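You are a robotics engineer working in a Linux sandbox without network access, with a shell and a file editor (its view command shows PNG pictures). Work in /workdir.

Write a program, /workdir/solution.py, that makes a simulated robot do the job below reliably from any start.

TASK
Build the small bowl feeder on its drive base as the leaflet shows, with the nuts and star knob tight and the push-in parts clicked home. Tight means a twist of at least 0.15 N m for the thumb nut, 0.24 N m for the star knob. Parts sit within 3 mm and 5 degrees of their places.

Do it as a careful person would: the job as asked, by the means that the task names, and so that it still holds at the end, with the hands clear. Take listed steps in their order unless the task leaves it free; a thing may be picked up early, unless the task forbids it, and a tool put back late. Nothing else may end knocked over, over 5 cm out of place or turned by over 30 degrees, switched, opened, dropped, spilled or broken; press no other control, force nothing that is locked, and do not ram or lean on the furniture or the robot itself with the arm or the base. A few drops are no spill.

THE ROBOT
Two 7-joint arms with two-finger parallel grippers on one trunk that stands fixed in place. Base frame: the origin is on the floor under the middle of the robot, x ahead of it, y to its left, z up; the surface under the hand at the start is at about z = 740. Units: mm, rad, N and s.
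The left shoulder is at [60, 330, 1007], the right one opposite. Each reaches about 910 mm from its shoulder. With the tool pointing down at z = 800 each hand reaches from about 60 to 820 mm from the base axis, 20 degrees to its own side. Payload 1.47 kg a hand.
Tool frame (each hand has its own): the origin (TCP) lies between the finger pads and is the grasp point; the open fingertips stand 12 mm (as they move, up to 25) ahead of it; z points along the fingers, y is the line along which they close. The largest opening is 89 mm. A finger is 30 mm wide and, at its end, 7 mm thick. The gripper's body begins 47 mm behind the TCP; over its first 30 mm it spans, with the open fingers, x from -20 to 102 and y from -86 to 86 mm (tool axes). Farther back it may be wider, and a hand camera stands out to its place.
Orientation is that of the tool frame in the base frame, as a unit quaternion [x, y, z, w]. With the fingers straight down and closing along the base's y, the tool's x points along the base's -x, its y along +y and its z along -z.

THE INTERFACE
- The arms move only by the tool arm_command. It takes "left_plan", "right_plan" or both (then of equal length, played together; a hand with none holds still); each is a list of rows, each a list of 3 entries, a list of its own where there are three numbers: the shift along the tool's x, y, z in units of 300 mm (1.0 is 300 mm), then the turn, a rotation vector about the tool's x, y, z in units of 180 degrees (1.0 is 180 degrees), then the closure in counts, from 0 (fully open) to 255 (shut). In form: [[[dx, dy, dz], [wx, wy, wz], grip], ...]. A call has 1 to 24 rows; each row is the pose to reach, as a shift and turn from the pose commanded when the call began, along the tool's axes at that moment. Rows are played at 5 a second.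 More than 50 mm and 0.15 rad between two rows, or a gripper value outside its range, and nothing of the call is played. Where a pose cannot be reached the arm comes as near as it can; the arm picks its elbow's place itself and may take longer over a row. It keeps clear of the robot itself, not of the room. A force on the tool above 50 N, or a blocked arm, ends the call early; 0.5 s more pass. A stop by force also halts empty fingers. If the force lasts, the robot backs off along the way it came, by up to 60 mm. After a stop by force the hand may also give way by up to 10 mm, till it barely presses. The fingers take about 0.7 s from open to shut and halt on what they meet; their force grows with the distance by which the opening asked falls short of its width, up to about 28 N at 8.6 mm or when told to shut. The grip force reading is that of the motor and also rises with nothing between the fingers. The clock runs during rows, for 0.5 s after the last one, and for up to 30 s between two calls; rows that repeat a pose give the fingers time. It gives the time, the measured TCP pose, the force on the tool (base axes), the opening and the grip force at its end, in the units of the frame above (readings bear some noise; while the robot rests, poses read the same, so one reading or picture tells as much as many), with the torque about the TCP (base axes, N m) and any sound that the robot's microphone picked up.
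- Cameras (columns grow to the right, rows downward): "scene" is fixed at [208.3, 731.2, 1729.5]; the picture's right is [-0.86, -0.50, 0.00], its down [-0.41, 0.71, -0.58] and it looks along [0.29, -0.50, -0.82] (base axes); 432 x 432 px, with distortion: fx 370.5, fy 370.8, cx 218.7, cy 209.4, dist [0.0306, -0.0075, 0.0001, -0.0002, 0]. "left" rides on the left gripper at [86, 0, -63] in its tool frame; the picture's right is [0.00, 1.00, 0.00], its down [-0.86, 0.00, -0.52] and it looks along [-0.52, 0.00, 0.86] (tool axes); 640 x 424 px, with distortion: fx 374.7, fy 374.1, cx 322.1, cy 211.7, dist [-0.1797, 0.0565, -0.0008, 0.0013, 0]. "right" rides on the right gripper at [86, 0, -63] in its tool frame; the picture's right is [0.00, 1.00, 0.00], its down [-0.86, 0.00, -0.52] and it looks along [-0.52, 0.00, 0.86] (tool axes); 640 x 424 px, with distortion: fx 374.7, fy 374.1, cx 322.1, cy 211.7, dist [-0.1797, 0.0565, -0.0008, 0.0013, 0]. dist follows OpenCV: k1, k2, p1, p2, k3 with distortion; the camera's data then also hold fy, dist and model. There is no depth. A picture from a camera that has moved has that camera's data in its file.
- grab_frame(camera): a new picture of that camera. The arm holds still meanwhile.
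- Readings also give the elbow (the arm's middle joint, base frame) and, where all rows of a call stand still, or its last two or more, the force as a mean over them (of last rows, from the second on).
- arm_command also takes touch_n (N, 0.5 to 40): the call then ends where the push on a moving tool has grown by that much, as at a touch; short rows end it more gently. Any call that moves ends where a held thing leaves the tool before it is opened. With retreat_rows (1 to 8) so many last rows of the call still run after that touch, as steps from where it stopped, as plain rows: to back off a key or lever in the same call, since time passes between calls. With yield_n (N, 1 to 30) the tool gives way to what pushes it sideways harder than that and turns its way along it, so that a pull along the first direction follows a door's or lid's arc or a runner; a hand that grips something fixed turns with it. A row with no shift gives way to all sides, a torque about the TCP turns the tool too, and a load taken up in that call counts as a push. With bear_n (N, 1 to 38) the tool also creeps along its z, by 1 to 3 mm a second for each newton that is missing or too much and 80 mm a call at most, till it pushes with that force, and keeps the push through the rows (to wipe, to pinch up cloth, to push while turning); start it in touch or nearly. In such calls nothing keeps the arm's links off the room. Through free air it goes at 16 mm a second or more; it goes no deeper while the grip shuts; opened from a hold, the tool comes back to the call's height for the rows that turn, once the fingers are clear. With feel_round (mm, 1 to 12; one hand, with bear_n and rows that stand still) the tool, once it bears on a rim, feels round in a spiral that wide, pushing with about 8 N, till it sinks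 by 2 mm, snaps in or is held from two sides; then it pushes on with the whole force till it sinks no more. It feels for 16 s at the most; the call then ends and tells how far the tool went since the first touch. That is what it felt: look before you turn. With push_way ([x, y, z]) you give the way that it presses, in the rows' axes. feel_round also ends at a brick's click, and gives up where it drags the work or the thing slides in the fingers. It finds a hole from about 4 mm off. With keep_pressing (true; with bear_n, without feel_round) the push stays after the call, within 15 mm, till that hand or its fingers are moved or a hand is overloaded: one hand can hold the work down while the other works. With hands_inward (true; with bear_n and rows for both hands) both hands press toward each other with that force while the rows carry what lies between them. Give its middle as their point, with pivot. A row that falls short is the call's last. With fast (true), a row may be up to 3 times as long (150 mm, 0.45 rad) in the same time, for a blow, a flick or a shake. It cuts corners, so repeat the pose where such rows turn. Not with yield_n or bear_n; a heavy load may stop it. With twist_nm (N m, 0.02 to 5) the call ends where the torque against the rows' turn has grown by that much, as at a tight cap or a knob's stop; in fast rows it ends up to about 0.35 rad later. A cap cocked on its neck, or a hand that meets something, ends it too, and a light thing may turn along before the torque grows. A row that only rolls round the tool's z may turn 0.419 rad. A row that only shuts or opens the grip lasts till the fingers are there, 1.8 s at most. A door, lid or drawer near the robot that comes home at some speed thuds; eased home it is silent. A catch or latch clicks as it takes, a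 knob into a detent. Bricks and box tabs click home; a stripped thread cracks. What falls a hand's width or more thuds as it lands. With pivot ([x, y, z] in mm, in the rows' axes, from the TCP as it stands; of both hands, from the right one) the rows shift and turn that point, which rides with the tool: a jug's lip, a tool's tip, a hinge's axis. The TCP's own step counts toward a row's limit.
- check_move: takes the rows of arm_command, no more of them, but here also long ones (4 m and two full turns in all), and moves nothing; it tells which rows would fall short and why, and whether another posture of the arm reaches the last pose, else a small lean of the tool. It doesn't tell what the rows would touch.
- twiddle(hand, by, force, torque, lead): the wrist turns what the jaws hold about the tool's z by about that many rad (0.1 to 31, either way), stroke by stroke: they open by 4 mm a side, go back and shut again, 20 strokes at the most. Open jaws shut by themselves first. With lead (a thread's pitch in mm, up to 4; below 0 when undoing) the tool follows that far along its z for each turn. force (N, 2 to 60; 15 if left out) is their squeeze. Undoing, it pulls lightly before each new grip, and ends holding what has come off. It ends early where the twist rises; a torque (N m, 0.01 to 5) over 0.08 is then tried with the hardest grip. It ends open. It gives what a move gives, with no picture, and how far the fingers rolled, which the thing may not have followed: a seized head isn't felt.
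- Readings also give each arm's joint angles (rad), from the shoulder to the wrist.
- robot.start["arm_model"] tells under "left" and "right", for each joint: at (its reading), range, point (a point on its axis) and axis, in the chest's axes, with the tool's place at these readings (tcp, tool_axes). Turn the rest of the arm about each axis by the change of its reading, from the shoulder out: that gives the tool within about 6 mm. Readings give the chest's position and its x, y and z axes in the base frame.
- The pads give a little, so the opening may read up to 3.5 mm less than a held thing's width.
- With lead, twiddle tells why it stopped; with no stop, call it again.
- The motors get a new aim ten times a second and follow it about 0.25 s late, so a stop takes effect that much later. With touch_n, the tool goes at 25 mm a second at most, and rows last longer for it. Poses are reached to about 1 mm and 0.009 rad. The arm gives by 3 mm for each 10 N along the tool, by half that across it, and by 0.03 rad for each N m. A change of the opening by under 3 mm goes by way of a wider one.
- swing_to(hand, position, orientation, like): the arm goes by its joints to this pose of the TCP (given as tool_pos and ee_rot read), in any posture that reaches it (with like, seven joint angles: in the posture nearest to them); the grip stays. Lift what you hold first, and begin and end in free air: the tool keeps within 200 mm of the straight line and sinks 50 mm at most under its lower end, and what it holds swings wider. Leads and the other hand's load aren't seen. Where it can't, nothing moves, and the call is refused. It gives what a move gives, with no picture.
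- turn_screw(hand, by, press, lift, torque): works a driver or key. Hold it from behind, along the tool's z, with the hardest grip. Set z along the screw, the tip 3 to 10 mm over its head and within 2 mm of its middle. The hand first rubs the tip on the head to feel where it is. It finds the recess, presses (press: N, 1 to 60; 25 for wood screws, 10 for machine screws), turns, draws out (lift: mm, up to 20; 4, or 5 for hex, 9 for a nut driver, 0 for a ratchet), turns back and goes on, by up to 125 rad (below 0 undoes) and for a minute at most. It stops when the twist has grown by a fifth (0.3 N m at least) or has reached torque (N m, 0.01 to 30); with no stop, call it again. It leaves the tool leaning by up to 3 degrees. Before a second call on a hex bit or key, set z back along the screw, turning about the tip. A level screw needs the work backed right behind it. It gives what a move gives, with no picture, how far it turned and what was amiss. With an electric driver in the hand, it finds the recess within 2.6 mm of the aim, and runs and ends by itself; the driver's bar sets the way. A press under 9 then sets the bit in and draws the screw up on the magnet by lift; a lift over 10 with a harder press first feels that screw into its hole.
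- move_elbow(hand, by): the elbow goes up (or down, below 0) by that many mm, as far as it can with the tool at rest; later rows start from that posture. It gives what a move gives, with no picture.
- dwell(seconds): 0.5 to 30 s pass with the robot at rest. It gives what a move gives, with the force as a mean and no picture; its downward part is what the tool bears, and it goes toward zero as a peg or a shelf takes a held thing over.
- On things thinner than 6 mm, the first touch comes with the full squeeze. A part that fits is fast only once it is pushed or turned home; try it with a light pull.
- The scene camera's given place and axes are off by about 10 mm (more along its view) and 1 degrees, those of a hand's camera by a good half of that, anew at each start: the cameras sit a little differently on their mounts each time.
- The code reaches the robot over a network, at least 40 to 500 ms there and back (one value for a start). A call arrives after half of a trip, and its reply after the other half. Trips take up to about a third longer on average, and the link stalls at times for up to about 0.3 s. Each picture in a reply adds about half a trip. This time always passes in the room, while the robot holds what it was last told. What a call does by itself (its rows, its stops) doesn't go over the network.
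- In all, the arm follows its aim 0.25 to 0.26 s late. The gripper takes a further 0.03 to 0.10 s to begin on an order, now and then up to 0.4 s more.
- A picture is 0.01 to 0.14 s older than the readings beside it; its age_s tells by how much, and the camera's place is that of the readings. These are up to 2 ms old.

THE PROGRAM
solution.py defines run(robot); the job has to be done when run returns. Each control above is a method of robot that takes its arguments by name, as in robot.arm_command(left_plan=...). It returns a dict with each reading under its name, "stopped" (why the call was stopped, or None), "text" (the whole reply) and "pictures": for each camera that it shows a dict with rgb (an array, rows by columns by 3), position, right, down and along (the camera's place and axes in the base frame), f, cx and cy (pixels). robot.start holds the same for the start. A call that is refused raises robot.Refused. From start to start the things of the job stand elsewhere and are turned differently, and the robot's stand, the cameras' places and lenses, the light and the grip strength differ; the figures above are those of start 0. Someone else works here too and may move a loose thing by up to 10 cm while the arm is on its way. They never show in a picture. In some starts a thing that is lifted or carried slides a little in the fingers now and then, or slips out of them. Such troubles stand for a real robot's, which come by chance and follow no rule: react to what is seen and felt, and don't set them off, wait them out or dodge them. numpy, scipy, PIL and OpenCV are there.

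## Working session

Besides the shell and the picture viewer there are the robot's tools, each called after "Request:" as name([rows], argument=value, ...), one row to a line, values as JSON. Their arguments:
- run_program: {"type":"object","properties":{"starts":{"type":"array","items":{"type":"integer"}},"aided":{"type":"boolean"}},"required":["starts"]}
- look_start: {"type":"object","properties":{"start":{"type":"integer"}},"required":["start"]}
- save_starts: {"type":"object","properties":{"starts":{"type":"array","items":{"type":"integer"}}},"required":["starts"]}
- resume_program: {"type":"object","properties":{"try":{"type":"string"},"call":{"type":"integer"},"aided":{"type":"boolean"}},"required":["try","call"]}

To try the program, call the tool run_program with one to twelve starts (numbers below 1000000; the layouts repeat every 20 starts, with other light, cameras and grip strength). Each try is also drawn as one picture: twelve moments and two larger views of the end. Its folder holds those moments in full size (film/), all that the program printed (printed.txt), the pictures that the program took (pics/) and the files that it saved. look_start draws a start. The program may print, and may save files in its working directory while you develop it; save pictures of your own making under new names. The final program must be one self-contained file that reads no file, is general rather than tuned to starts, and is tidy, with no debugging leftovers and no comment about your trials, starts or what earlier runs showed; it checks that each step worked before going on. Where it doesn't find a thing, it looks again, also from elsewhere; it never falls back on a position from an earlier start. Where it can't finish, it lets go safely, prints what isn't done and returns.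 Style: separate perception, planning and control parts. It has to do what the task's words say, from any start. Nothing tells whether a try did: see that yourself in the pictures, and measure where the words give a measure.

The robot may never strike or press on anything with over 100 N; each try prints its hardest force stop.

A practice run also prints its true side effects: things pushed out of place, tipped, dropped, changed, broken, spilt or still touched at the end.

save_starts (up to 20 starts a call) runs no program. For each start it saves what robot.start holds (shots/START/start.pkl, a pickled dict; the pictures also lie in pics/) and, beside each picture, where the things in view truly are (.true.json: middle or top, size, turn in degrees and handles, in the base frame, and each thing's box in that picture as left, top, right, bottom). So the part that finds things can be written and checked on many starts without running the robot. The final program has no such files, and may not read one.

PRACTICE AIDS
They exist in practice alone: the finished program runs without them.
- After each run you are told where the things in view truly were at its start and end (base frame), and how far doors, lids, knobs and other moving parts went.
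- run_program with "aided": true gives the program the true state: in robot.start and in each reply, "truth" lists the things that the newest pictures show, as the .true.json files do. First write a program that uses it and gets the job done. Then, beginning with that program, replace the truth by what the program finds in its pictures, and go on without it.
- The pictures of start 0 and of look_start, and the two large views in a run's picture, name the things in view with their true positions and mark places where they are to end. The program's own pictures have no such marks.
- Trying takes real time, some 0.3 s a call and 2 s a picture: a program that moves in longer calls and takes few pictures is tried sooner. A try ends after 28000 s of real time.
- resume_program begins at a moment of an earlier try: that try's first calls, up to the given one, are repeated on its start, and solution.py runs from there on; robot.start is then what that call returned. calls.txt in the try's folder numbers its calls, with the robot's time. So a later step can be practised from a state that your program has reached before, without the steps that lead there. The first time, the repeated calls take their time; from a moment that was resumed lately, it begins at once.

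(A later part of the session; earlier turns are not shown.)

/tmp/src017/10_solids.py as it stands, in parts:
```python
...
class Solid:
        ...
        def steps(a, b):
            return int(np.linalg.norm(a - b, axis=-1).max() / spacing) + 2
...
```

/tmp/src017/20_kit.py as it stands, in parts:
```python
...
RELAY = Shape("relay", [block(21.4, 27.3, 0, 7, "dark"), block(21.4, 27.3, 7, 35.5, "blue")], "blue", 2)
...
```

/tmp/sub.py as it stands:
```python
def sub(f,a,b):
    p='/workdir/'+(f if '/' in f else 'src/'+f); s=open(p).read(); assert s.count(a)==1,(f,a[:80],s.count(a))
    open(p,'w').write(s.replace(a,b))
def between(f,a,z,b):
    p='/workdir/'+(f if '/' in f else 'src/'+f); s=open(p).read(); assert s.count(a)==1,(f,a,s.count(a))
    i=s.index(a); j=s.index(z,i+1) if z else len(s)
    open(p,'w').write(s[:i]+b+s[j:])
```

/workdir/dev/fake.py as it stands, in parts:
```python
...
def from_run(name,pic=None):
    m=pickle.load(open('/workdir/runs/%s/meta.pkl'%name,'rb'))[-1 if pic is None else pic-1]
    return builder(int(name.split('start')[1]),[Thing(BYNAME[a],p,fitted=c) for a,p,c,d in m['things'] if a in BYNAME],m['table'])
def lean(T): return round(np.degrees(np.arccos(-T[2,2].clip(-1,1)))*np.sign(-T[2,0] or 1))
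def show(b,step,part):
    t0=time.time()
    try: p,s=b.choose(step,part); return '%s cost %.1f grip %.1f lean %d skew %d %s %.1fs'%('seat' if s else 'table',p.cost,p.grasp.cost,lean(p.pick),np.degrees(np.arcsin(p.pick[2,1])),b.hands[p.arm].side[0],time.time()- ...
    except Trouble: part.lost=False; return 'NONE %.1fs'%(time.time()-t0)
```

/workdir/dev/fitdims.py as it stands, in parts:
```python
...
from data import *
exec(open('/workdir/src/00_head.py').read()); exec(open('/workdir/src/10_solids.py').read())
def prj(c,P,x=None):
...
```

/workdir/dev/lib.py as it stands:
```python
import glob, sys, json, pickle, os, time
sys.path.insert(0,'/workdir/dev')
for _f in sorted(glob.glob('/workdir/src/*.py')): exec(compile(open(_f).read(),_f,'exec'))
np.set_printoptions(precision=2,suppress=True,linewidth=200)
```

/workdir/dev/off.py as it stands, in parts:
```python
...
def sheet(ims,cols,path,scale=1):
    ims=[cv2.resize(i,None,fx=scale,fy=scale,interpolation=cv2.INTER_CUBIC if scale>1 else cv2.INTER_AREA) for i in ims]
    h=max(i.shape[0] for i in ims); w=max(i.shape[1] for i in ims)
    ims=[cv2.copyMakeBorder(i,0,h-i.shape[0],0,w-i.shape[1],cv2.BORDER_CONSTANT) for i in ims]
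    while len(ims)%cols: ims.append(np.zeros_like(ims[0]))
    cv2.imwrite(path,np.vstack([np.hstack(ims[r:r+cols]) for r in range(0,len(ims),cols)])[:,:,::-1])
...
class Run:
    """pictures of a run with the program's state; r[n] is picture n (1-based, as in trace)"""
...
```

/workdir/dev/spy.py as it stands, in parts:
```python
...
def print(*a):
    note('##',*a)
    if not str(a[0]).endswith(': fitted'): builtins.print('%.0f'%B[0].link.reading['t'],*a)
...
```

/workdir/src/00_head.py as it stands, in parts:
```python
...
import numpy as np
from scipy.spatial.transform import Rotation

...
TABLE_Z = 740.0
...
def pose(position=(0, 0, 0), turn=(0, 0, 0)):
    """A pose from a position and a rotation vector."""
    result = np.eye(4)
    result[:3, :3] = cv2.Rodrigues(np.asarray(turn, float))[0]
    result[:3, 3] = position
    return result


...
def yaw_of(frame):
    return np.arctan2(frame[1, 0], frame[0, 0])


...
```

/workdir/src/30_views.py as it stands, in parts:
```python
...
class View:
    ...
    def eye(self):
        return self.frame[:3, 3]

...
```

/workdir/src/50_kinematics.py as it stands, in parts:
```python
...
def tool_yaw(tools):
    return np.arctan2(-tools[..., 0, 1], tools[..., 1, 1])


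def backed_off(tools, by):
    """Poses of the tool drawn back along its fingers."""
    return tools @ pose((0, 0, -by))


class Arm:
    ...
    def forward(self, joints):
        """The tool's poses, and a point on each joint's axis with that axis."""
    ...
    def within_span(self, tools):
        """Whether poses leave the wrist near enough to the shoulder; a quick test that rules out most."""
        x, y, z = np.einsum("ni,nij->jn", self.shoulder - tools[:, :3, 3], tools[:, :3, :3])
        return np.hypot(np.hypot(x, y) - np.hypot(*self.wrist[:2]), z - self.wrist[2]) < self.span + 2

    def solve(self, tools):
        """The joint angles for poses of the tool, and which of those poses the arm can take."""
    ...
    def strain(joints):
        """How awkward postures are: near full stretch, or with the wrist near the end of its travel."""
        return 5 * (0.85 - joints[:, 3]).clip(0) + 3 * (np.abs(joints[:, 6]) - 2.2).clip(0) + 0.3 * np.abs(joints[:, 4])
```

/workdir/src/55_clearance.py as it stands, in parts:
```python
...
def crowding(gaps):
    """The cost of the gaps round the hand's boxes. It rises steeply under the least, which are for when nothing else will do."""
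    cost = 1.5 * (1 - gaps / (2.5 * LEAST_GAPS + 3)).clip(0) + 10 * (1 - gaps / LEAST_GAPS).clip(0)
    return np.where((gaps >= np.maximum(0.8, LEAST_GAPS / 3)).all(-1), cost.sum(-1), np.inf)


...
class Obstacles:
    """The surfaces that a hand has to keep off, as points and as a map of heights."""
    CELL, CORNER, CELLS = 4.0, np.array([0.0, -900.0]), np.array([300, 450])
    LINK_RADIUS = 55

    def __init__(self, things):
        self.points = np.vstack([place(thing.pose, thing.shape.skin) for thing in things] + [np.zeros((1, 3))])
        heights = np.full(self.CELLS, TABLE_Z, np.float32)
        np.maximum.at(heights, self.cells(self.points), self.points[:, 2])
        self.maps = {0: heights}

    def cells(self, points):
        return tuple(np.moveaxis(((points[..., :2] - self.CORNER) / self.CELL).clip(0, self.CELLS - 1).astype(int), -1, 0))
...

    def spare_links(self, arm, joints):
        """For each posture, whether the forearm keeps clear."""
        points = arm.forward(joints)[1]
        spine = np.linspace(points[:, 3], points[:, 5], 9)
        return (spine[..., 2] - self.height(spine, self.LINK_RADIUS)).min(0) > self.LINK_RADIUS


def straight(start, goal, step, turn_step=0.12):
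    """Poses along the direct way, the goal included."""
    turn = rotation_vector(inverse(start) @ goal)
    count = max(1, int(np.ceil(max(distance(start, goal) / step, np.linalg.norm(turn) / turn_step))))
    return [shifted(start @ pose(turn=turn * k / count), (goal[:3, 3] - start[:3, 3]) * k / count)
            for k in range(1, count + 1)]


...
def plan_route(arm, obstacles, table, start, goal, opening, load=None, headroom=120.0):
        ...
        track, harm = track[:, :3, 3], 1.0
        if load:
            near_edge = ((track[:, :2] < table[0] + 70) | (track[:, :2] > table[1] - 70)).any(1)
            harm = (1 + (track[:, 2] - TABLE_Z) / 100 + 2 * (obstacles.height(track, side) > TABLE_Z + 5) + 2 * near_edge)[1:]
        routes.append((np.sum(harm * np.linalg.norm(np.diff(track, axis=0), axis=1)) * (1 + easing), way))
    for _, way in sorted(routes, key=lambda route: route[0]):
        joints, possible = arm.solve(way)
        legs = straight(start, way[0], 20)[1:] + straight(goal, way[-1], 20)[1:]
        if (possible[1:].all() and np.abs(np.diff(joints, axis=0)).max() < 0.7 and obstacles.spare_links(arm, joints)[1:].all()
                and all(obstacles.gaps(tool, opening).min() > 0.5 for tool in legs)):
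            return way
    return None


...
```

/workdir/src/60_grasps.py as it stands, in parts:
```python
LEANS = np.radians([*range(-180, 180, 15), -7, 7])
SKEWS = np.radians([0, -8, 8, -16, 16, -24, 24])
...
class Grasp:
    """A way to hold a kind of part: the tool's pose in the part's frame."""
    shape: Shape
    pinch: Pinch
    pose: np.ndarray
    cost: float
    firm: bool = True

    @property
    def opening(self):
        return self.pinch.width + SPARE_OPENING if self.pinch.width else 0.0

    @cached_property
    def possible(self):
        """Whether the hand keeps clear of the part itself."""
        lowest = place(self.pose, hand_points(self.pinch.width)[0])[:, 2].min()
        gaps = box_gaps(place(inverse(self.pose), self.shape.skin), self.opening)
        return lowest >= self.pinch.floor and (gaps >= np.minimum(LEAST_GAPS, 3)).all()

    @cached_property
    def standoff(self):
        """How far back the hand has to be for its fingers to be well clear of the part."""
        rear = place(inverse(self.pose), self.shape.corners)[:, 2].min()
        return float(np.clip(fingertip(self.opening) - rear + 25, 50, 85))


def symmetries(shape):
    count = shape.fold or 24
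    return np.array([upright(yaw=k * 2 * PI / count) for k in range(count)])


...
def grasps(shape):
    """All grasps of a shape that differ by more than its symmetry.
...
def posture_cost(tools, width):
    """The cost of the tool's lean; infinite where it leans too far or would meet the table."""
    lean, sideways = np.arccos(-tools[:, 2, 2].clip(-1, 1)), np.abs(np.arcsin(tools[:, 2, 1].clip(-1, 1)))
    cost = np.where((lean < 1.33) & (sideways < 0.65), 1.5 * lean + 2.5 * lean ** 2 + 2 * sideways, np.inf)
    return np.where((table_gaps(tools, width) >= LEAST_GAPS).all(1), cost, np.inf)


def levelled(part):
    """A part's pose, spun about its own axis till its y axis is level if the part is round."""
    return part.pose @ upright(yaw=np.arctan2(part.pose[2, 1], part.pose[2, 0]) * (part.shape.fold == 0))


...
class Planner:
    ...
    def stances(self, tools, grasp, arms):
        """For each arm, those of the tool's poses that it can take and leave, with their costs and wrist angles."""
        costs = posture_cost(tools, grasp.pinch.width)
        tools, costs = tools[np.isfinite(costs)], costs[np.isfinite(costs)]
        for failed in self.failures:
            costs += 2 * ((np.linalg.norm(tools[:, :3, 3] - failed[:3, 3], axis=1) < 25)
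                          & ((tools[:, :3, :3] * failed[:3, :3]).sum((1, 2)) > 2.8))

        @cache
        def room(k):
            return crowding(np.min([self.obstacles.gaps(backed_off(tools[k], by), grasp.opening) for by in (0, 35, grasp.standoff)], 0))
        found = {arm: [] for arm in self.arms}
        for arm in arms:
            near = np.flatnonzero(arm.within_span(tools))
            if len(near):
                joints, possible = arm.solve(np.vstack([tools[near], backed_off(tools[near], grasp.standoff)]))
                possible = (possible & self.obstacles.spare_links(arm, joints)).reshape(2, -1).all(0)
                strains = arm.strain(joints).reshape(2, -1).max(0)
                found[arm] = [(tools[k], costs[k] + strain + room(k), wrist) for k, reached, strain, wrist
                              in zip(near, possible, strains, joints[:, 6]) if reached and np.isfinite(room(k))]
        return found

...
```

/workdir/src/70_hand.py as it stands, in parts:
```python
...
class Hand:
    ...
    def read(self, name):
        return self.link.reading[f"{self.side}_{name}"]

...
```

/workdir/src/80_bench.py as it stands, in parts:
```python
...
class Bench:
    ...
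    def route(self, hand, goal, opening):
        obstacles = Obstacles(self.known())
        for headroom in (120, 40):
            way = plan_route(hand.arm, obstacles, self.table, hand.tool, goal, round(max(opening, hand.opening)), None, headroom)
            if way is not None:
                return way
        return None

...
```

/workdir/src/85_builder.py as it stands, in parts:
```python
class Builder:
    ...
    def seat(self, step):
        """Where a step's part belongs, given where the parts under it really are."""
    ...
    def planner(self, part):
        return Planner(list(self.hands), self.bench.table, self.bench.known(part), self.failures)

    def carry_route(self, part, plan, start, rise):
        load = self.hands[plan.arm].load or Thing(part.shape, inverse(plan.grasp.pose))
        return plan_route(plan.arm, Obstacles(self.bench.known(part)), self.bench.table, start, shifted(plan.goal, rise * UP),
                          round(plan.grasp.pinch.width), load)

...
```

```bash
cd /workdir; export OMP_NUM_THREADS=1; cat > dev/r17.py <<'EOF'
from fake import *
b=from_run('020_start17',24)
for t in b.bench.things: print(t.shape.name,(t.pose[:3,3]-[0,0,740]).round(0),round(np.degrees(yaw_of(t.pose))),t.fitted)
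r=Run('020_start17'); sheet([r[k].rgb.astype('u1') for k in (6,7,25,26)],2,'/workdir/v/a.png')
part=[t for t in b.bench.things if t.shape is RELAY][0]
arm=[a for a in b.hands if a.side<0][0]; print(arm.shoulder,arm.span,arm.wrist)
pl=b.planner(part); ob=pl.obstacles
picks=levelled(part)@symmetries(RELAY)
from collections import Counter
why=Counter(); rows=[]
for g in grasps(RELAY):
    for tool in picks@g.pose:
        if not np.isfinite(posture_cost(tool[None],g.pinch.width)[0]): why['posture']+=1; continue
        if not arm.within_span(tool[None])[0]: why['span']+=1; continue
        if not g.possible: why['self']+=1; continue
        j,ok=arm.solve(np.array([tool,backed_off(tool,g.standoff)]))
        if not ok.all(): why['ik']+=1; continue
        sp=ob.spare_links(arm,j)
        gaps=[ob.gaps(backed_off(tool,by),g.opening) for by in (0,35,g.standoff)]
        why['links' if not sp.all() else 'room' if not np.isfinite(crowding(np.min(gaps,0))) else 'ok']+=1
        rows.append((g.pinch.axis,g.cost,lean(tool),round(np.degrees(tool_yaw(tool))),round(np.degrees(np.arcsin(tool[2,1]))),sp,[x.min().round(1) for x in gaps],[x.argmin() for x in gaps],j[0,3].round(2)))
print(why)
for r in rows[::max(1,len(rows)//40)]: print(r)
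EOF
cd dev; python r17.py | sed 's/np.float64//g; s/np.int64//g'
```

```text
drive base [630.   5.  -0.] 0 False
leaflet [900. 144.   0.] 6 False
armature plate [448. 231.   0.] -153 False
feeder bowl [646. 406.   0.] -105 False
magnet coil [433.  22.   0.] -1 False
rack [ 714. -360.   -0.] 0 False
centre cone [ 440. -383.    0.] 0 False
feed rail [ 519. -510.    0.] 1 False
spring pack [478. -57.  -0.] 66 False
spring pack [583. 165.  -0.] -171 False
level switch [ 656. -286.    0.] 146 False
spring pack [677. 259.  -0.] -141 False
speed knob [ 598. -165.   47.] 0 True
thumb nut [ 516. -297.   -0.] -5 False
thumb nut [ 455. -280.   -0.] 1 False
fuse [ 644. -165.   46.] -75 False
thumb nut [ 542. -415.    0.] -2 False
rail sensor [ 573. -213.    0.] 95 False
star knob [ 423. -131.   -0.] -40 False
relay [ 877. -361.    0.] 112 False
square post [ 714. -420.    4.] 0 False
rail pillar [ 714. -360.    4.] 0 False
rail pillar [ 715. -300.    4.] 0 False
[  60.13 -329.98 1006.8 ] 644.9912648753989 [  57.94  -49.26 -246.8 ]
Counter({'posture': 2248, 'span': 1036, 'links': 86, 'self': 48, 'ik': 8, 'room': 4, 'ok': 2})
('y', (8.377580409572781), -61, 126, -8, array([False,  True]), [(14.4), (14.4), (14.4)], [(7), (7), (7)], (0.82))
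('y', (9.627580409572781), -61, 126, -8, array([ True,  True]), [(14.4), (14.4), (14.4)], [(7), (7), (7)], (0.85))
('y', (10.327580409572782), -47, 123, -11, array([False,  True]), [(7.8), (7.8), (7.8)], [(7), (7), (7)], (0.88))
('y', (8.377580409572781), -34, 120, -14, array([False,  True]), [(8.2), (8.2), (8.2)], [(7), (7), (7)], (0.74))
('y', (9.627580409572781), -34, 120, -14, array([False,  True]), [(8.2), (8.2), (8.2)], [(7), (7), (7)], (0.78))
('y', (14.516370614359175), 28, -61, 23, array([False,  True]), [(9.6), (9.6), (9.6)], [(7), (7), (7)], (0.94))
('y', (10.327580409572782), 34, -60, 14, array([False,  True]), [(8.2), (8.2), (8.2)], [(7), (7), (7)], (0.8))
('y', (14.516370614359175), -25, 115, -24, array([False,  True]), [(11.4), (11.4), (11.4)], [(7), (7), (7)], (0.79))
('y', (14.516370614359175), 25, -65, 24, array([False,  True]), [(11.4), (11.4), (11.4)], [(7), (7), (7)], (0.79))
('x', (2.7444444444444445), -75, -158, 0, array([ True,  True]), [(0.0), (0.0), (0.0)], [(7), (6), (5)], (1.2))
('x', (3.9944444444444445), -75, -158, 0, array([ True,  True]), [(0.0), (0.0), (0.0)], [(7), (6), (5)], (1.23))
('x', (2.25), -60, -158, 0, array([False,  True]), [(0.0), (0.0), (0.0)], [(7), (6), (5)], (1.18))
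('x', (1.6333333333333333), -60, -158, 0, array([False,  True]), [(0.0), (0.0), (0.0)], [(7), (6), (6)], (1.12))
('x', (2.883333333333333), -60, -158, 0, array([False,  True]), [(0.0), (0.0), (0.0)], [(7), (6), (6)], (1.15))
('x', (3.583333333333333), -60, -158, 0, array([False,  True]), [(0.0), (0.0), (0.0)], [(7), (6), (5)], (1.18))
('x', (2.7444444444444445), -60, -158, 0, array([False,  True]), [(0.0), (0.0), (0.0)], [(7), (6), (6)], (1.11))
('x', (3.9944444444444445), -60, -158, 0, array([False,  True]), [(0.0), (0.0), (0.0)], [(7), (6), (6)], (1.14))
('x', (4.48879020478639), -60, -151, -4, array([False,  True]), [(0.0), (0.0), (0.0)], [(7), (6), (6)], (1.08))
('x', (5.73879020478639), -60, -151, -4, array([False,  True]), [(0.0), (0.0), (0.0)], [(7), (6), (6)], (1.11))
('x', (2.25), -45, -158, 0, array([False,  True]), [(0.0), (0.0), (0.0)], [(7), (6), (6)], (1.13))
('x', (1.6333333333333333), -45, -158, 0, array([False,  True]), [(0.0), (0.0), (0.0)], [(7), (7), (6)], (1.07))
('x', (2.883333333333333), -45, -158, 0, array([False,  True]), [(0.0), (0.0), (0.0)], [(7), (7), (6)], (1.09))
('x', (3.583333333333333), -45, -158, 0, array([False,  True]), [(0.0), (0.0), (0.0)], [(7), (6), (6)], (1.15))
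('x', (2.7444444444444445), -45, -158, 0, array([False,  True]), [(0.0), (0.0), (0.0)], [(7), (7), (6)], (1.05))
('x', (3.9944444444444445), -45, -158, 0, array([False,  True]), [(0.0), (0.0), (0.0)], [(7), (7), (6)], (1.08))
('x', (3.9944444444444445), -45, -158, 0, array([False,  True]), [(0.0), (0.0), (0.0)], [(7), (6), (6)], (1.15))
('x', (6.4387902047863905), -46, -152, -6, array([False,  True]), [(0.0), (0.0), (0.0)], [(7), (7), (7)], (1.02))
('x', (0.3), -30, -158, 0, array([False,  True]), [(7.9), (7.9), (7.9)], [(7), (7), (7)], (0.83))
('x', (1.55), -30, -158, 0, array([False,  True]), [(7.9), (7.9), (7.9)], [(7), (7), (7)], (0.86))
('x', (3.583333333333333), -30, -158, 0, array([False,  True]), [(13.4), (13.4), (13.4)], [(7), (7), (7)], (0.82))
('x', (1.6333333333333333), -30, -158, 0, array([False,  True]), [(3.2), (3.2), (3.2)], [(7), (7), (7)], (0.88))
('x', (2.883333333333333), -30, -158, 0, array([False,  True]), [(3.2), (3.2), (3.2)], [(7), (7), (7)], (0.91))
('x', (4.694444444444445), -30, -158, 0, array([False,  True]), [(18.2), (18.2), (18.2)], [(7), (7), (7)], (0.76))
('x', (2.7444444444444445), -30, -158, 0, array([False,  True]), [(0.7), (0.7), (0.7)], [(7), (7), (7)], (0.92))
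('x', (3.9944444444444445), -30, -158, 0, array([False,  True]), [(0.7), (0.7), (0.7)], [(7), (7), (7)], (0.95))
('x', (6.4387902047863905), -31, -162, 7, array([False,  True]), [(6.4), (6.4), (4.4)], [(7), (7), (8)], (1.03))
('x', (0.3), 30, 22, 0, array([False,  True]), [(5.6), (0.0), (0.0)], [(9), (9), (9)], (0.83))
('x', (1.55), 30, 22, 0, array([False,  True]), [(3.3), (0.0), (0.0)], [(9), (9), (9)], (0.86))
('x', (3.583333333333333), 30, 22, 0, array([False,  True]), [(0.0), (0.0), (0.0)], [(9), (9), (9)], (0.93))
('x', (1.6333333333333333), 30, 22, 0, array([False,  True]), [(11.2), (0.0), (0.0)], [(9), (9), (9)], (0.76))
('x', (2.883333333333333), 30, 22, 0, array([False,  True]), [(8.3), (0.0), (0.0)], [(9), (9), (9)], (0.8))
('x', (4.694444444444445), 30, 22, 0, array([False,  True]), [(0.0), (0.0), (0.0)], [(9), (9), (9)], (0.97))
('x', (2.7444444444444445), 30, 22, 0, array([False,  True]), [(18.2), (0.0), (0.0)], [(7), (9), (9)], (0.69))
('x', (3.9944444444444445), 30, 22, 0, array([False,  True]), [(15.0), (0.0), (0.0)], [(9), (9), (9)], (0.74))
('x', (6.4387902047863905), 31, 18, -7, array([False,  True]), [(1.8), (0.0), (0.0)], [(9), (9), (9)], (1.03))
('x', (4.694444444444445), 45, 22, 0, array([False,  True]), [(0.0), (0.0), (0.0)], [(7), (7), (6)], (1.09))
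```

View /workdir/v/a.png

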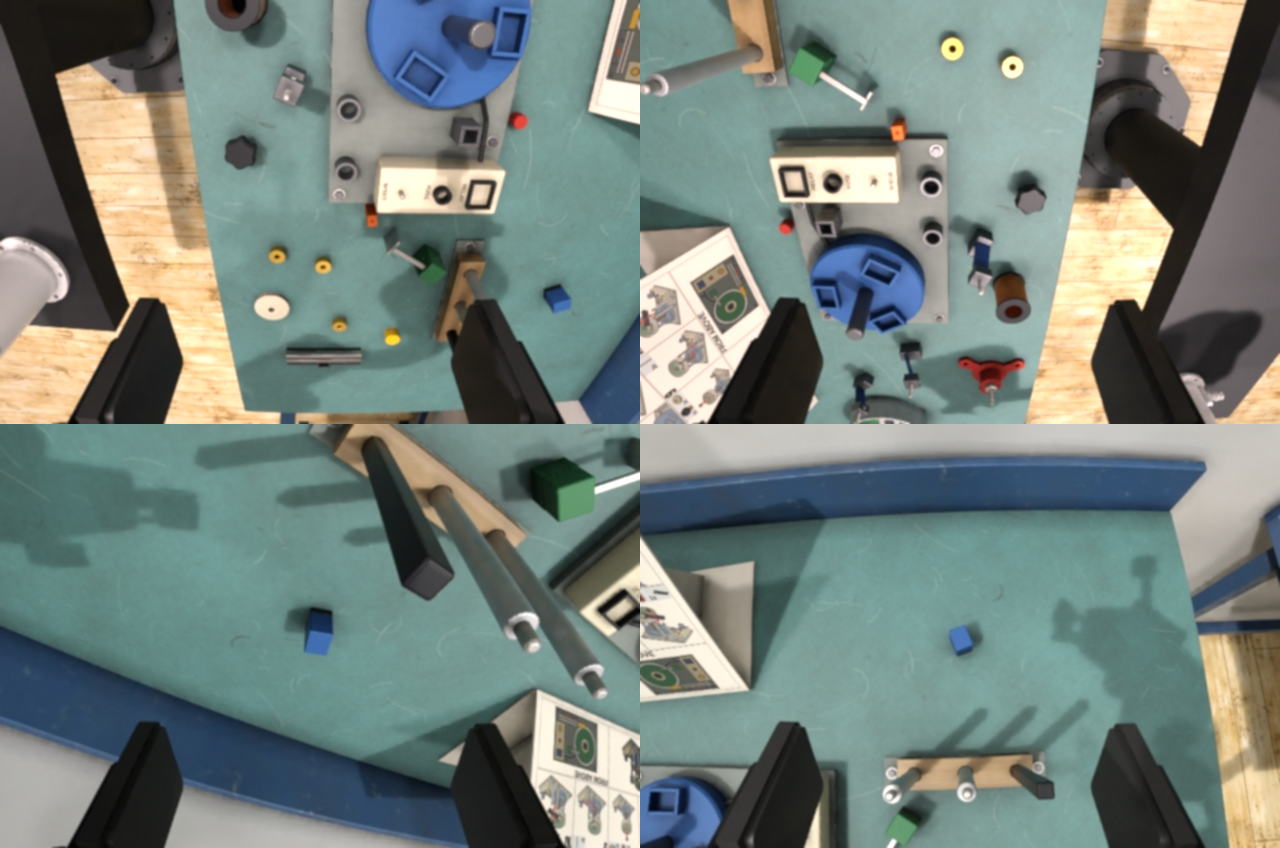

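```bash
cd /workdir; export OMP_NUM_THREADS=1; cat > dev/r17.py <<'EOF'
from fake import *
import lib
b=from_run('020_start17',24)
part=[t for t in b.bench.things if t.shape is RELAY][0]
arm=[a for a in b.hands if a.side<0][0]
pl=b.planner(part); ob=pl.obstacles
picks=levelled(part)@symmetries(RELAY)
lib.LEANS=np.radians(range(-40,41,2)); lib.SKEWS=[0.]
from scipy.spatial import cKDTree
tree=cKDTree(ob.points)
rows=[]
for g in grasps(RELAY):
    for tool in picks@g.pose:
        if not np.isfinite(posture_cost(tool[None],g.pinch.width)[0]) or not arm.within_span(tool[None])[0] or not g.possible: continue
        j,ok=arm.solve(np.array([tool,backed_off(tool,g.standoff)]))
        if not ok.all(): continue
        p=arm.forward(j)[1]; spine=np.linspace(p[:,3],p[:,5],30)
        gap=tree.query(spine)[0].min(0)
        hg=min(ob.gaps(backed_off(tool,by),g.opening).min() for by in (0,35,g.standoff))
        if hg>3: rows.append((gap.min().round(),g.pinch.axis,round(g.cost,1),lean(tool),round(np.degrees(tool_yaw(tool))),hg.round(),j[0,3].round(2),ob.spare_links(arm,j),p[0,5].round()))
rows.sort(key=lambda r:-r[0])
for r in rows[:40]: print(r)
print(arm.limits)
for a in (0.62,0.5,0.4,0.3,0.2,0.1): print(a,np.linalg.norm(arm.forward(a*np.eye(7)[3:4])[1][0,5]-arm.shoulder))
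for a in np.arange(0.,3.9,0.3): print(round(a,1),np.linalg.norm(arm.forward(a*np.eye(7)[3:4])[1][0,5]-arm.shoulder).round(),end='; ')
EOF
cd dev; python r17.py | sed 's/np.float64//g; s/np.int64//g'
```

```text
((66.0), 'x', 3.6, -24, -158, (23.0), (0.65), array([ True,  True]), array([ 701., -385.,  983.]))
((65.0), 'x', 4.7, -24, -158, (18.0), (0.74), array([ True,  True]), array([ 697., -386.,  981.]))
((64.0), 'x', 2.2, -26, -158, (22.0), (0.69), array([ True,  True]), array([ 700., -384.,  980.]))
((63.0), 'x', 2.9, -24, -158, (23.0), (0.63), array([ True,  True]), array([ 702., -385.,  981.]))
((62.0), 'x', 4.7, -28, -158, (25.0), (0.64), array([ True,  True]), array([ 702., -383.,  979.]))
((62.0), 'x', 3.6, -26, -158, (16.0), (0.78), array([False,  True]), array([ 695., -385.,  978.]))
((62.0), 'x', 4.0, -24, -158, (18.0), (0.71), array([False,  True]), array([ 698., -385.,  979.]))
((61.0), 'x', 3.6, -28, -158, (20.0), (0.72), array([False,  True]), array([ 698., -383.,  977.]))
((61.0), 'x', 1.6, -26, -158, (22.0), (0.66), array([False,  True]), array([ 701., -384.,  978.]))
((61.0), 'x', 4.7, -26, -158, (11.0), (0.83), array([False,  True]), array([ 691., -385.,  976.]))
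((60.0), 'x', 2.2, -28, -158, (15.0), (0.8), array([False,  True]), array([ 693., -383.,  975.]))
((60.0), 'x', 3.6, -28, -158, (9.0), (0.86), array([False,  True]), array([ 689., -384.,  973.]))
((60.0), 'x', 2.9, -26, -158, (16.0), (0.76), array([False,  True]), array([ 696., -384.,  975.]))
((59.0), 'x', 4.7, -30, -158, (18.0), (0.76), array([False,  True]), array([ 696., -381.,  975.]))
((59.0), 'x', 4.7, -28, -158, (5.0), (0.91), array([False,  True]), array([ 685., -384.,  971.]))
((59.0), 'x', 4.0, -26, -158, (11.0), (0.82), array([False,  True]), array([ 692., -385.,  973.]))
((58.0), 'x', 2.2, -30, -158, (8.0), (0.88), array([False,  True]), array([ 688., -382.,  970.]))
((58.0), 'x', 3.6, -30, -158, (13.0), (0.82), array([False,  True]), array([ 692., -382.,  972.]))
((58.0), 'x', 3.6, -30, -158, (3.0), (0.93), array([False,  True]), array([ 683., -383.,  968.]))
((58.0), 'x', 1.6, -28, -158, (15.0), (0.78), array([False,  True]), array([ 694., -383.,  972.]))
((58.0), 'x', 2.9, -28, -158, (20.0), (0.69), array([False,  True]), array([ 699., -383.,  975.]))
((58.0), 'x', 2.7, -24, -158, (18.0), (0.67), array([False,  True]), array([ 700., -385.,  974.]))
((57.0), 'x', 2.9, -28, -158, (9.0), (0.84), array([False,  True]), array([ 690., -384.,  970.]))
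((57.0), 'x', 4.0, -28, -158, (5.0), (0.89), array([False,  True]), array([ 686., -384.,  968.]))
((56.0), 'x', 3.6, -32, -158, (7.0), (0.89), array([False,  True]), array([ 687., -380.,  968.]))
((56.0), 'x', 4.7, -32, -158, (11.0), (0.85), array([False,  True]), array([ 690., -380.,  970.]))
((56.0), 'x', 4.0, -30, -158, (18.0), (0.74), array([False,  True]), array([ 697., -381.,  972.]))
((55.0), 'x', 1.6, -30, -158, (8.0), (0.86), array([False,  True]), array([ 689., -382.,  967.]))
((55.0), 'x', 2.9, -30, -158, (13.0), (0.8), array([False,  True]), array([ 693., -382.,  970.]))
((55.0), 'x', 2.9, -30, -158, (3.0), (0.91), array([False,  True]), array([ 684., -383.,  965.]))
((55.0), 'x', 1.6, -26, -158, (16.0), (0.71), array([False,  True]), array([ 698., -384.,  971.]))
((55.0), 'x', 2.7, -26, -158, (11.0), (0.78), array([False,  True]), array([ 694., -384.,  969.]))
((54.0), 'x', 4.7, -34, -158, (5.0), (0.91), array([False,  True]), array([ 685., -379.,  965.]))
((54.0), 'x', 1.6, -28, -158, (20.0), (0.64), array([False,  True]), array([ 701., -382.,  970.]))
((53.0), 'x', 2.9, -32, -158, (7.0), (0.87), array([False,  True]), array([ 688., -380.,  965.]))
((53.0), 'x', 4.0, -32, -158, (11.0), (0.83), array([False,  True]), array([ 691., -380.,  967.]))
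((53.0), 'x', 0.3, -28, -158, (15.0), (0.74), array([False,  True]), array([ 697., -383.,  968.]))
((53.0), 'x', 1.6, -28, -158, (9.0), (0.81), array([False,  True]), array([ 692., -383.,  966.]))
((53.0), 'x', 2.7, -28, -158, (5.0), (0.86), array([False,  True]), array([ 688., -384.,  964.]))
((51.0), 'x', 4.0, -34, -158, (5.0), (0.89), array([False,  True]), array([ 686., -378.,  963.]))
[[-3.05  3.05]
 [-2.02  2.06]
 [-3.05  3.05]
 [-0.05  3.16]
 [-3.05  3.05]
 [-1.66  3.11]
 [-3.05  3.05]]
0.62 644.9912648753989
0.5 648.0809927082387
0.4 648.8864789004944
0.3 648.081112212173
0.2 645.6669474069618
0.1 641.6501441911342
0.0 636.0; 0.3 648.0; 0.6 646.0; 0.9 629.0; 1.2 598.0; 1.5 554.0; 1.8 497.0; 2.1 430.0; 2.4 353.0; 2.7 270.0; 3.0 181.0; 3.3 95.0; 3.6 57.0; 
```

```bash
cd /workdir; export OMP_NUM_THREADS=1; python - <<'EOF'
exec(open('/workdir/dev/sub.py').read())
sub('00_head.py','from scipy.spatial.transform import Rotation','from scipy.spatial import KDTree\nfrom scipy.spatial.transform import Rotation')
sub('55_clearance.py','    LINK_RADIUS = 55\n','    LINK_RADIUS = 46\n')
between('55_clearance.py','    def spare_links(self','def straight(','''    @cached_property
    def tree(self):
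        return KDTree(self.points[::2], balanced_tree=False)

    def link_gaps(self, arm, joints):
        """For each posture, how far the forearm and the wrist's cross joint keep clear, up to 30 mm."""
        _, points, axes = arm.forward(joints)
        wrist, forearm, cross = points[:, 5], axes[:, 4], axes[:, 5]
        forearm = forearm * ((points[:, 3] - wrist) * forearm).sum(1, keepdims=True)
        spine = np.vstack([np.linspace(wrist, wrist + forearm, 14), np.linspace(wrist - 35 * cross, wrist + 35 * cross, 4)])
        gaps = np.minimum(self.tree.query(spine, distance_upper_bound=self.LINK_RADIUS + 30)[0], spine[..., 2] - TABLE_Z)
        return (gaps.min(0) - self.LINK_RADIUS).clip(max=30)


''')
sub('55_clearance.py',"obstacles.spare_links(arm, joints)[1:].all()","obstacles.link_gaps(arm, joints)[1:].min() > 0")
sub('60_grasps.py','''                possible = (possible & self.obstacles.spare_links(arm, joints)).reshape(2, -1).all(0)
                strains = arm.strain(joints).reshape(2, -1).max(0)
''','''                gaps = self.obstacles.link_gaps(arm, joints)
                possible = (possible & (gaps > 0)).reshape(2, -1).all(0)
                strains = (arm.strain(joints) + 6 * (1 - gaps / 30) ** 2).reshape(2, -1).max(0)
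''')
sub('60_grasps.py','[*range(-180, 180, 15), -7, 7]','[*range(-180, 180, 15), -7, 7, -21, 21, -26, 26]')
EOF
cat > dev/r17.py <<'EOF'
from fake import *
b=from_run('020_start17',24)
part=[t for t in b.bench.things if t.shape is RELAY][0]
step=b.steps[2]
print(show(b,step,part))
pl=b.planner(part)
for f,rise in ((pl.to_seat,step.rise),(pl.to_table,14)):
  for plan in itertools.islice(f(part,b.seat(step)),8):
    hand=b.hands[plan.arm]
    w=b.carry_route(part,plan,plan.pick,rise); w2=b.bench.route(hand,backed_off(plan.pick,plan.grasp.standoff),plan.grasp.opening)
    print('%.1f'%plan.cost,lean(plan.pick),plan.grasp.cost,w is not None,w2 is not None)
EOF
cd dev; python r17.py; cat moved.py
```

```text
table cost 14.1 grip 2.2 lean -26 skew 0 r 31.7s
11.0 -26 2.25 True True
11.4 -26 1.55 True True
12.6 -26 3.583333333333333 True True
13.2 -26 2.883333333333333 True True
13.8 -26 4.694444444444445 True True
14.4 -26 3.9944444444444445 True True
21.8 -30 3.583333333333333 True True
14.1 -26 2.25 True True
14.4 -26 2.25 True True
14.6 -26 1.55 True True
14.7 -26 2.25 True True
14.8 -22 6.4387902047863905 True True
14.9 -26 1.55 True True
14.9 -26 2.25 True True
15.0 -26 2.25 True True
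# offline: plans for parts displaced by up to 100 mm
from fake import *
from multiprocessing import Pool
from scipy.spatial import cKDTree
def f(name):
    meta=pickle.load(open('/workdir/runs/%s/meta.pkl'%name,'rb'))
    pic=[k for k,m in enumerate(meta) if len(m['things'])>18][0]+1
    b=from_run(name,pic); rng=np.random.default_rng(int(name.split('start')[1])+SEED); out=[name]
    for step in b.steps:
        part=b.part_for(step); home=part.pose.copy()
        if part.shape.height<150:
            tree=cKDTree(np.vstack([place(t.pose,t.shape.skin)[:,:2] for t in b.bench.known(part)]))
            for k in range(TRIES):
                for _ in range(50):
                    a=rng.uniform(0,2*PI); part.pose=shifted(home,rng.uniform(50,100)*np.array([np.cos(a),np.sin(a),0]))
                    pts=place(part.pose,part.shape.skin)[:,:2]
                    if tree.query(pts)[0].min()>20 and (pts>b.bench.table[0]+10).all() and (pts<b.bench.table[1]-10).all(): break
                else: continue
                b.staged=None; r=show(b,step,part); d=min(np.hypot(*(part.middle-a.shoulder)[:2]) for a in b.hands)
                if not r.startswith('seat') or float(r.split()[2])>7 or float(r.split()[-1][:-1])>15: out.append('%-14s %s d %d gap %d: %s'%(part.shape.name,part.pose[:2,3].round(),d,tree.query(pts)[0].min(),r))
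        part.pose=b.seat(step); part.fitted=True
    print('\n  '.join(out),flush=True)
TRIES=int(sys.argv[1]); SEED=int(sys.argv[2])
if __name__=='__main__':
    cv2.setNumThreads(1)
    names=[os.path.basename(d) for d in sorted(glob.glob('/workdir/runs/01[789]_*'))]
    with Pool(2) as p: p.map(f,sys.argv[3:] or names,1)
```

```bash
cd /workdir; grep -n 'pick feeder bowl' runs/020_start18/trace.txt; awk '/pick armature/,/pick thumb/' runs/020_start18/trace.txt | grep -v feel | cut -c1-170 | head -20;  awk '/pick feeder bowl/,/feeder bowl: fitted/' runs/020_start18/trace.txt | cut -c1-150 | head -120
```

```text
208: 325  1088 pick feeder bowl [629.6 470.4  -0. ] tilt 0 yaw 167 left cost 0.5 grip 0.0 lean 0 -> 0 to [579.9 105.6 148. ] tilt 0 yaw -89
230: 401  1195 pick feeder bowl [571.5 414.6   0. ] tilt 0 yaw -91 left cost 2.1 grip 0.0 lean 0 -> 0 to [579.9 105.6 148. ] tilt 0 yaw -89
252: 470  1287 pick feeder bowl [570.7 414.9  -0. ] tilt 0 yaw -88 left cost 4.1 grip 0.0 lean 0 -> 0 to [579.9 105.6 148. ] tilt 0 yaw -89
 214   460 pick armature plate [422.  307.5  -0. ] tilt 0 yaw -85 left cost 0.1 grip 0.0 lean 0 -> 0 to [580.1 105.2 116. ] tilt 0 yaw 112
 221   478   confirm armature plate pic 44 [-1.  -0.4  0. ] 0.07
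 226   488   gripped 37.3
 228   492   held pic 45 [-0.1  0.1 -1.6] [-0.2 -3.4  0.4] 0.29 3064
 228   492     seated spring pack pic 45 [0. 0. 0.] 0.00 0
 228   492     seated spring pack pic 45 [-1.1 -0.2 -0. ] 0.43 659
 228   492     seated spring pack pic 45 [-0.2 -0.7  0. ] 0.44 649
 235   507     seated armature plate pic 46 [0.3 0.2 0. ] 0.44 2387
 235   507     placed pic 46 1 [0.3 0.2 0. ] (1.9) 0.44
 235   507     seated spring pack pic 46 [-0.7 -0.3  0. ] 0.48 180
 235   507     seated spring pack pic 46 [-0.9 -0.2  0. ] 0.54 228
 235   507     seated spring pack pic 46 [-0.9  0.1  0. ] 0.55 327
 235   507   inspect [ 0.1  0.1 -0. ] angle 0.1  (np.True_, np.True_, np.True_) 
 235   507 ## armature plate: fitted
 235   507 pick thumb nut [415.   15.3  -0. ] tilt 0 yaw 2 left cost 0.0 grip 0.0 lean 0 -> 0 to [631.5  98.  124. ] tilt 0 yaw -165
 325  1088 pick feeder bowl [629.6 470.4  -0. ] tilt 0 yaw 167 left cost 0.5 grip 0.0 lean 0 -> 0 to [579.9 105.6 148. ] tilt 0 yaw -89
 328  1098   confirm feeder bowl pic 59 [-1.8 -1.  -0. ] 0.18
 331  1104   gripped 5.4
 334  1111   held pic 60 [-2.8  0.8  0.6] [-1.6 -2.4  0.3] 0.37 2346
 334  1111     seated armature plate pic 60 [-0.2 -0.2  0. ] 0.29 90
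 335  1115     feel 3 [-1.3  0.2 36.1] F [0.6, 0.8, -5.3] w 5.5 
 339  1122     feel 3 [-0.2 -0.3 10. ] F [-0.3, -0.1, -4.7] w 5.5 
 344  1127     feel 3 [ 1.4 -0.6  9.3] F [-0.3, -0.2, -4.0] w 5.5 
 349  1132     feel 3 [1.2 0.6 9.9] F [-0.8, 0.5, -4.1] w 5.5 
 352  1136     feel 3 [-0.4  1.2  9.5] F [0.0, 0.3, -4.4] w 5.5 
 357  1141     feel 3 [-0.5 -0.8  9.2] F [-0.5, 0.3, -4.0] w 5.5 
 362  1146     feel 3 [ 0.3 -1.2  9.6] F [0.3, 0.6, -5.5] w 5.5 
 367  1152     feel 3 [ 2.5 -0.6 10. ] F [-0.6, 1.3, -4.6] w 5.5 
 370  1155     feel 3 [0.8 1.4 9.6] F [0.0, 0.2, -4.7] w 5.5 
 375  1160     feel 3 [-0.5  2.7  9.8] F [-0.9, 0.5, -4.9] w 5.5 
 380  1166     feel 3 [-2.1  1.   9.3] F [-0.1, 0.4, -4.7] w 5.5 
 385  1171     feel 3 [-1.1 -0.9  9.9] F [-1.2, -1.2, -3.1] w 5.5 
 389  1175     feel 3 [-0.1 -2.4  9.6] F [-0.1, -0.2, -4.0] w 5.5 
 394  1180     feel 3 [ 2.  -2.7 10. ] F [0.8, 0.8, -4.9] w 5.5 
 395  1181 ## feeder bowl: the feeder bowl did not find its seat; setting it down
 397  1189   held pic 61 [-0. -0.  0.] [ 0.  0. -0.] 0.40 2386
 401  1195   set down [571.5 414.6   0. ] tilt 0 yaw -91 0.46 
 401  1195 pick feeder bowl [571.5 414.6   0. ] tilt 0 yaw -91 left cost 2.1 grip 0.0 lean 0 -> 0 to [579.9 105.6 148. ] tilt 0 yaw -89
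 403  1197   confirm feeder bowl pic 63 [-0.5 -0.1 -0. ] 0.18
 405  1203   gripped 5.8
 407  1208   held pic 64 [-3.1  0.9  0.9] [-1.6 -2.4 -2.1] 0.38 2399
 407  1208     seated armature plate pic 64 [ 1.2 -0.2 -0. ] 0.28 78
 408  1212     feel 3 [ 0.4  0.7 36.6] F [-0.3, 0.5, -4.7] w 5.8 
 411  1218     feel 3 [-0.1 -0.4  9.3] F [0.7, 1.1, -4.0] w 5.8 
 416  1223     feel 3 [1.1 0.1 9.9] F [-0.2, 0.0, -4.7] w 5.8 
 421  1228     feel 3 [0.3 0.2 9.4] F [-1.4, -0.3, -4.1] w 5.8 
 426  1233     feel 3 [-0.7  0.   9.9] F [-0.4, 0.2, -4.9] w 5.8 
 431  1238     feel 3 [-0.5 -0.7 10.3] F [-0.6, -0.8, -4.6] w 5.8 
 434  1242     feel 3 [ 0.5 -2.   9.8] F [0.0, -0.2, -4.0] w 5.8 
 439  1247     feel 3 [ 2.4 -0.7  9.6] F [0.7, 0.2, -4.5] w 5.8 
 444  1253     feel 3 [1.3 1.9 9.7] F [0.6, -0.2, -4.1] w 5.8 
 449  1258     feel 3 [-1.   1.8  9.6] F [0.4, 0.2, -4.2] w 5.8 
 453  1262     feel 3 [-1.9  0.7  8. ] F [-0.9, -0.1, -5.0] w 5.8 
 456  1265     feel 3 [-2.1 -1.8  9.3] F [-0.1, 0.2, -4.9] w 5.8 
 460  1269     feel 3 [-0.8 -2.7 10.2] F [0.3, -0.1, -4.5] w 5.8 
 463  1273     feel 3 [ 1.6 -2.8  9.5] F [0.1, 0.4, -2.6] w 5.8 
 464  1273 ## feeder bowl: the feeder bowl did not find its seat; setting it down
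 466  1280   held pic 65 [-0.  0.  0.] [0. 0. 0.] 0.38 2353
 470  1287   set down [570.7 414.9  -0. ] tilt 0 yaw -88 0.46 
 470  1287 pick feeder bowl [570.7 414.9  -0. ] tilt 0 yaw -88 left cost 4.1 grip 0.0 lean 0 -> 0 to [579.9 105.6 148. ] tilt 0 yaw -89
 472  1290   confirm feeder bowl pic 67 [ 0.1 -0.1 -0. ] 0.23
 475  1297   gripped 5.8
 477  1302   held pic 68 [-1.5  0.9  0.8] [-1.5 -2.1 -1.5] 0.38 2368
 477  1302     seated armature plate pic 68 [-0.2 -0.1  0. ] 0.30 78
 478  1306     feel 3 [-0.7 -0.3 36.4] F [-0.6, -0.5, -4.8] w 5.8 
 482  1312     feel 3 [-0.2 -0.5  9.6] F [-0.3, -0.4, -4.4] w 5.8 
 487  1318     feel 3 [ 0.2 -0.6  9.1] F [-0.7, -0.2, -3.6] w 5.8 
 492  1323     feel 3 [ 0.7  1.  10.1] F [0.1, 0.3, -4.9] w 5.8 
 495  1326     feel 3 [-1.   0.6  9.5] F [-0.4, 0.0, -4.0] w 5.8 
 500  1331     feel 3 [-0.6 -0.5  9.8] F [-0.5, -0.1, -4.2] w 5.8 
 505  1337     feel 3 [ 0.8 -0.2  9. ] F [-1.0, -0.3, -3.4] w 5.8 
 509  1341     feel 3 [ 2.9 -0.6  9.8] F [-0.7, 0.8, -3.1] w 5.8 
 514  1346     feel 3 [2.3 1.  9.7] F [-0.6, 0.1, -4.6] w 5.8 
 518  1351     feel 3 [-0.8  1.6  9.6] F [-0.2, 0.7, -3.9] w 5.8 
 523  1356     feel 3 [-2.3  0.7  9.5] F [-0.2, -0.1, -4.7] w 5.8 
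 528  1362     feel 3 [-2.2 -0.7  0.9] F [0.2, 0.0, -4.6] w 5.8 
 529  1363     feel 8 [-2.1 -1.2 -1. ] F [-0.3, 0.7, 3.1] w 5.8 
 533  1368     seated feeder bowl pic 69 [-1.6 -0.1 -0. ] 0.42 3159
 533  1368     placed pic 69 1 [-1.6 -0.1  0. ] (-0.3) 0.42
 533  1368     seated armature plate pic 69 [-1.6 -0.5  0. ] 0.71 106
 533  1368   inspect [-0.3 -1.7  0. ] angle 0.5  (np.True_, np.True_, np.True_) 
 533  1368 ## feeder bowl: fitted
```

```bash
cd /workdir; for r in runs/020_* runs/018_*; do echo "$r: $(awk '/pick feeder bowl/,/feeder bowl: fitted/' $r/trace.txt | grep 'confirm\|held\|inspect' | sed 's/^ *[0-9]* *[0-9]* *//; s/feeder bowl//; s/(np.*//; s/pic [0-9]*//' | tr -s ' ' | tr '\n' '|' | cut -c1-260) feels $(awk '/pick feeder bowl/,/feeder bowl: fitted/' $r/trace.txt | grep -c feel)"; done
```

```text
runs/020_start16: confirm [-0.1 -0.2 0. ] 0.21|held [ 0. -0.4 1.1] [ 1.3 -0.2 -0.3] 0.44 3209|inspect [-0.6 0.5 0. ] angle 0.0 | feels 3
runs/020_start17:  feels 0
runs/020_start18: confirm [-1.8 -1. -0. ] 0.18|held [-2.8 0.8 0.6] [-1.6 -2.4 0.3] 0.37 2346|held [-0. -0. 0.] [ 0. 0. -0.] 0.40 2386|confirm [-0.5 -0.1 -0. ] 0.18|held [-3.1 0.9 0.9] [-1.6 -2.4 -2.1] 0.38 2399|held [-0. 0. 0.] [0. 0. 0.] 0.38 2353|confirm [ 0.1 -0.1 -0. ] 0.23 feels 41
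runs/020_start19: confirm [ 0.1 -0.3 -0. ] 0.23|held [-1.4 0.9 0.5] [-1.2 -0.1 -0.5] 0.44 2463|inspect [-0.4 -1.4 0. ] angle 0.4 | feels 3
runs/020_start20:  feels 0
runs/020_start25: confirm [-0.5 0. -0. ] 0.21|held [-0.2 0.9 0.9] [-1.2 0.2 -0.1] 0.48 2515|inspect [ 0.3 -1.6 0. ] angle 0.0 | feels 3
runs/020_start29: confirm [ 0.1 -0.3 0. ] 0.22|held [ 0.3 -0.7 1. ] [ 1.1 -0. -0.4] 0.42 3013|inspect [ 0.5 -0.5 -0. ] angle 1.1 | feels 3
runs/020_start31: confirm [ 0.2 -0.3 0. ] 0.15|held [ 0.6 -1. 8.9] [ 2.1 -0.4 -0.8] 0.47 2555|inspect [-0.2 0.7 -0. ] angle 0.5 | feels 3
runs/020_start32: confirm [0.2 0.2 0. ] 0.18|held [ 0.3 -0.9 1.1] [ 1.3 0.1 -0.2] 0.34 2707|inspect [ 0.4 -0.3 -0. ] angle 1.1 | feels 3
runs/020_start33: confirm [-0.1 -0.2 -0. ] 0.19|held [0.1 1.1 0.9] [-1.2 0.1 0.2] 0.38 2531|inspect [-0.9 0. 0. ] angle 1.1 | feels 3
runs/020_start34: confirm [ 0. -0.4 -0. ] 0.19|held [ 0.6 -0.6 0.8] [ 1.4 -0.1 -0.5] 0.50 3218|inspect [-0.8 0.1 0. ] angle 0.0 | feels 3
runs/020_start35: confirm [ 0.1 0.1 -0. ] 0.23|held [0.4 0.9 0.9] [-1.1 0.2 0.3] 0.42 2532|inspect [-0.9 0.1 0. ] angle 0.4 | feels 3
runs/018_start1: confirm [-0.3 -0. -0. ] 0.51|held [ 0.2 -1.2 7.6] [ 1.9 -0.2 0.4] 0.44 2399|inspect [ 0.6 -0.1 -0. ] angle 0.8 | feels 3
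runs/018_start10: confirm [ 0.1 -0.4 0. ] 0.54|held [ 0.1 -0.4 1.2] [ 1.1 0.2 -0.2] 0.39 2777|inspect [ 0.7 -0.2 -0. ] angle 0.6 | feels 3
runs/018_start11: confirm [ 0.5 -0.1 -0. ] 0.52|held [ 0.1 -0.5 1.2] [ 1.3 0.1 -0.1] 0.51 2941|inspect [-0.8 -0.2 0. ] angle 1.5 | feels 3
runs/018_start12: confirm [-0.5 -0.4 -0. ] 0.52|held [-0.4 0.7 1. ] [-1.2 0.1 -0.3] 0.50 2480|inspect [ 0.4 -1.2 0. ] angle 1.3 | feels 3
runs/018_start13:  feels 0
runs/018_start14: confirm [ 0.4 -0.6 -0. ] 0.55|held [-0.5 -0.5 3.9] [ 1.3 0. -0.5] 0.48 2945|inspect [ 0.4 0.6 -0. ] angle 1.0 | feels 4
runs/018_start15: confirm [ 0. -0.1 0. ] 0.51|held [0.8 0.6 1.3] [-1.2 0.1 1. ] 0.49 2492|inspect [-0.1 0.5 -0. ] angle 0.8 | feels 3
runs/018_start3: confirm [ 0.5 -0.1 -0. ] 0.46|held [0.2 0.9 1.2] [-1. -0. 0.3] 0.31 2536|inspect [ 0.1 0.3 -0. ] angle 1.2 | feels 4
runs/018_start4: confirm [ 0.2 -0.1 0. ] 0.57|held [-0. 0.8 1.1] [-1.1 0.2 0.2] 0.52 2584|inspect [-0.2 0.3 0. ] angle 0.6 | feels 3
runs/018_start6: confirm [ 0.1 -0.1 0. ] 0.58|held [0. 0.8 1.2] [-1.2 0.1 0.4] 0.50 2475|inspect [ 0.1 -0.4 0. ] angle 0.1 | feels 3
runs/018_start7: confirm [-0.3 -0.2 -0. ] 0.46|held [1.1 1.2 0.9] [-1.2 0.5 0.6] 0.43 2667|inspect [ 1. -0.3 -0. ] angle 1.2 | feels 3
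runs/018_start8: confirm [ 0.1 -0.1 -0. ] 0.57|held [1.1 0.8 1.1] [-1.2 0.1 0.8] 0.46 2484|inspect [ 0.1 -0.5 0. ] angle 0.7 | feels 3
```

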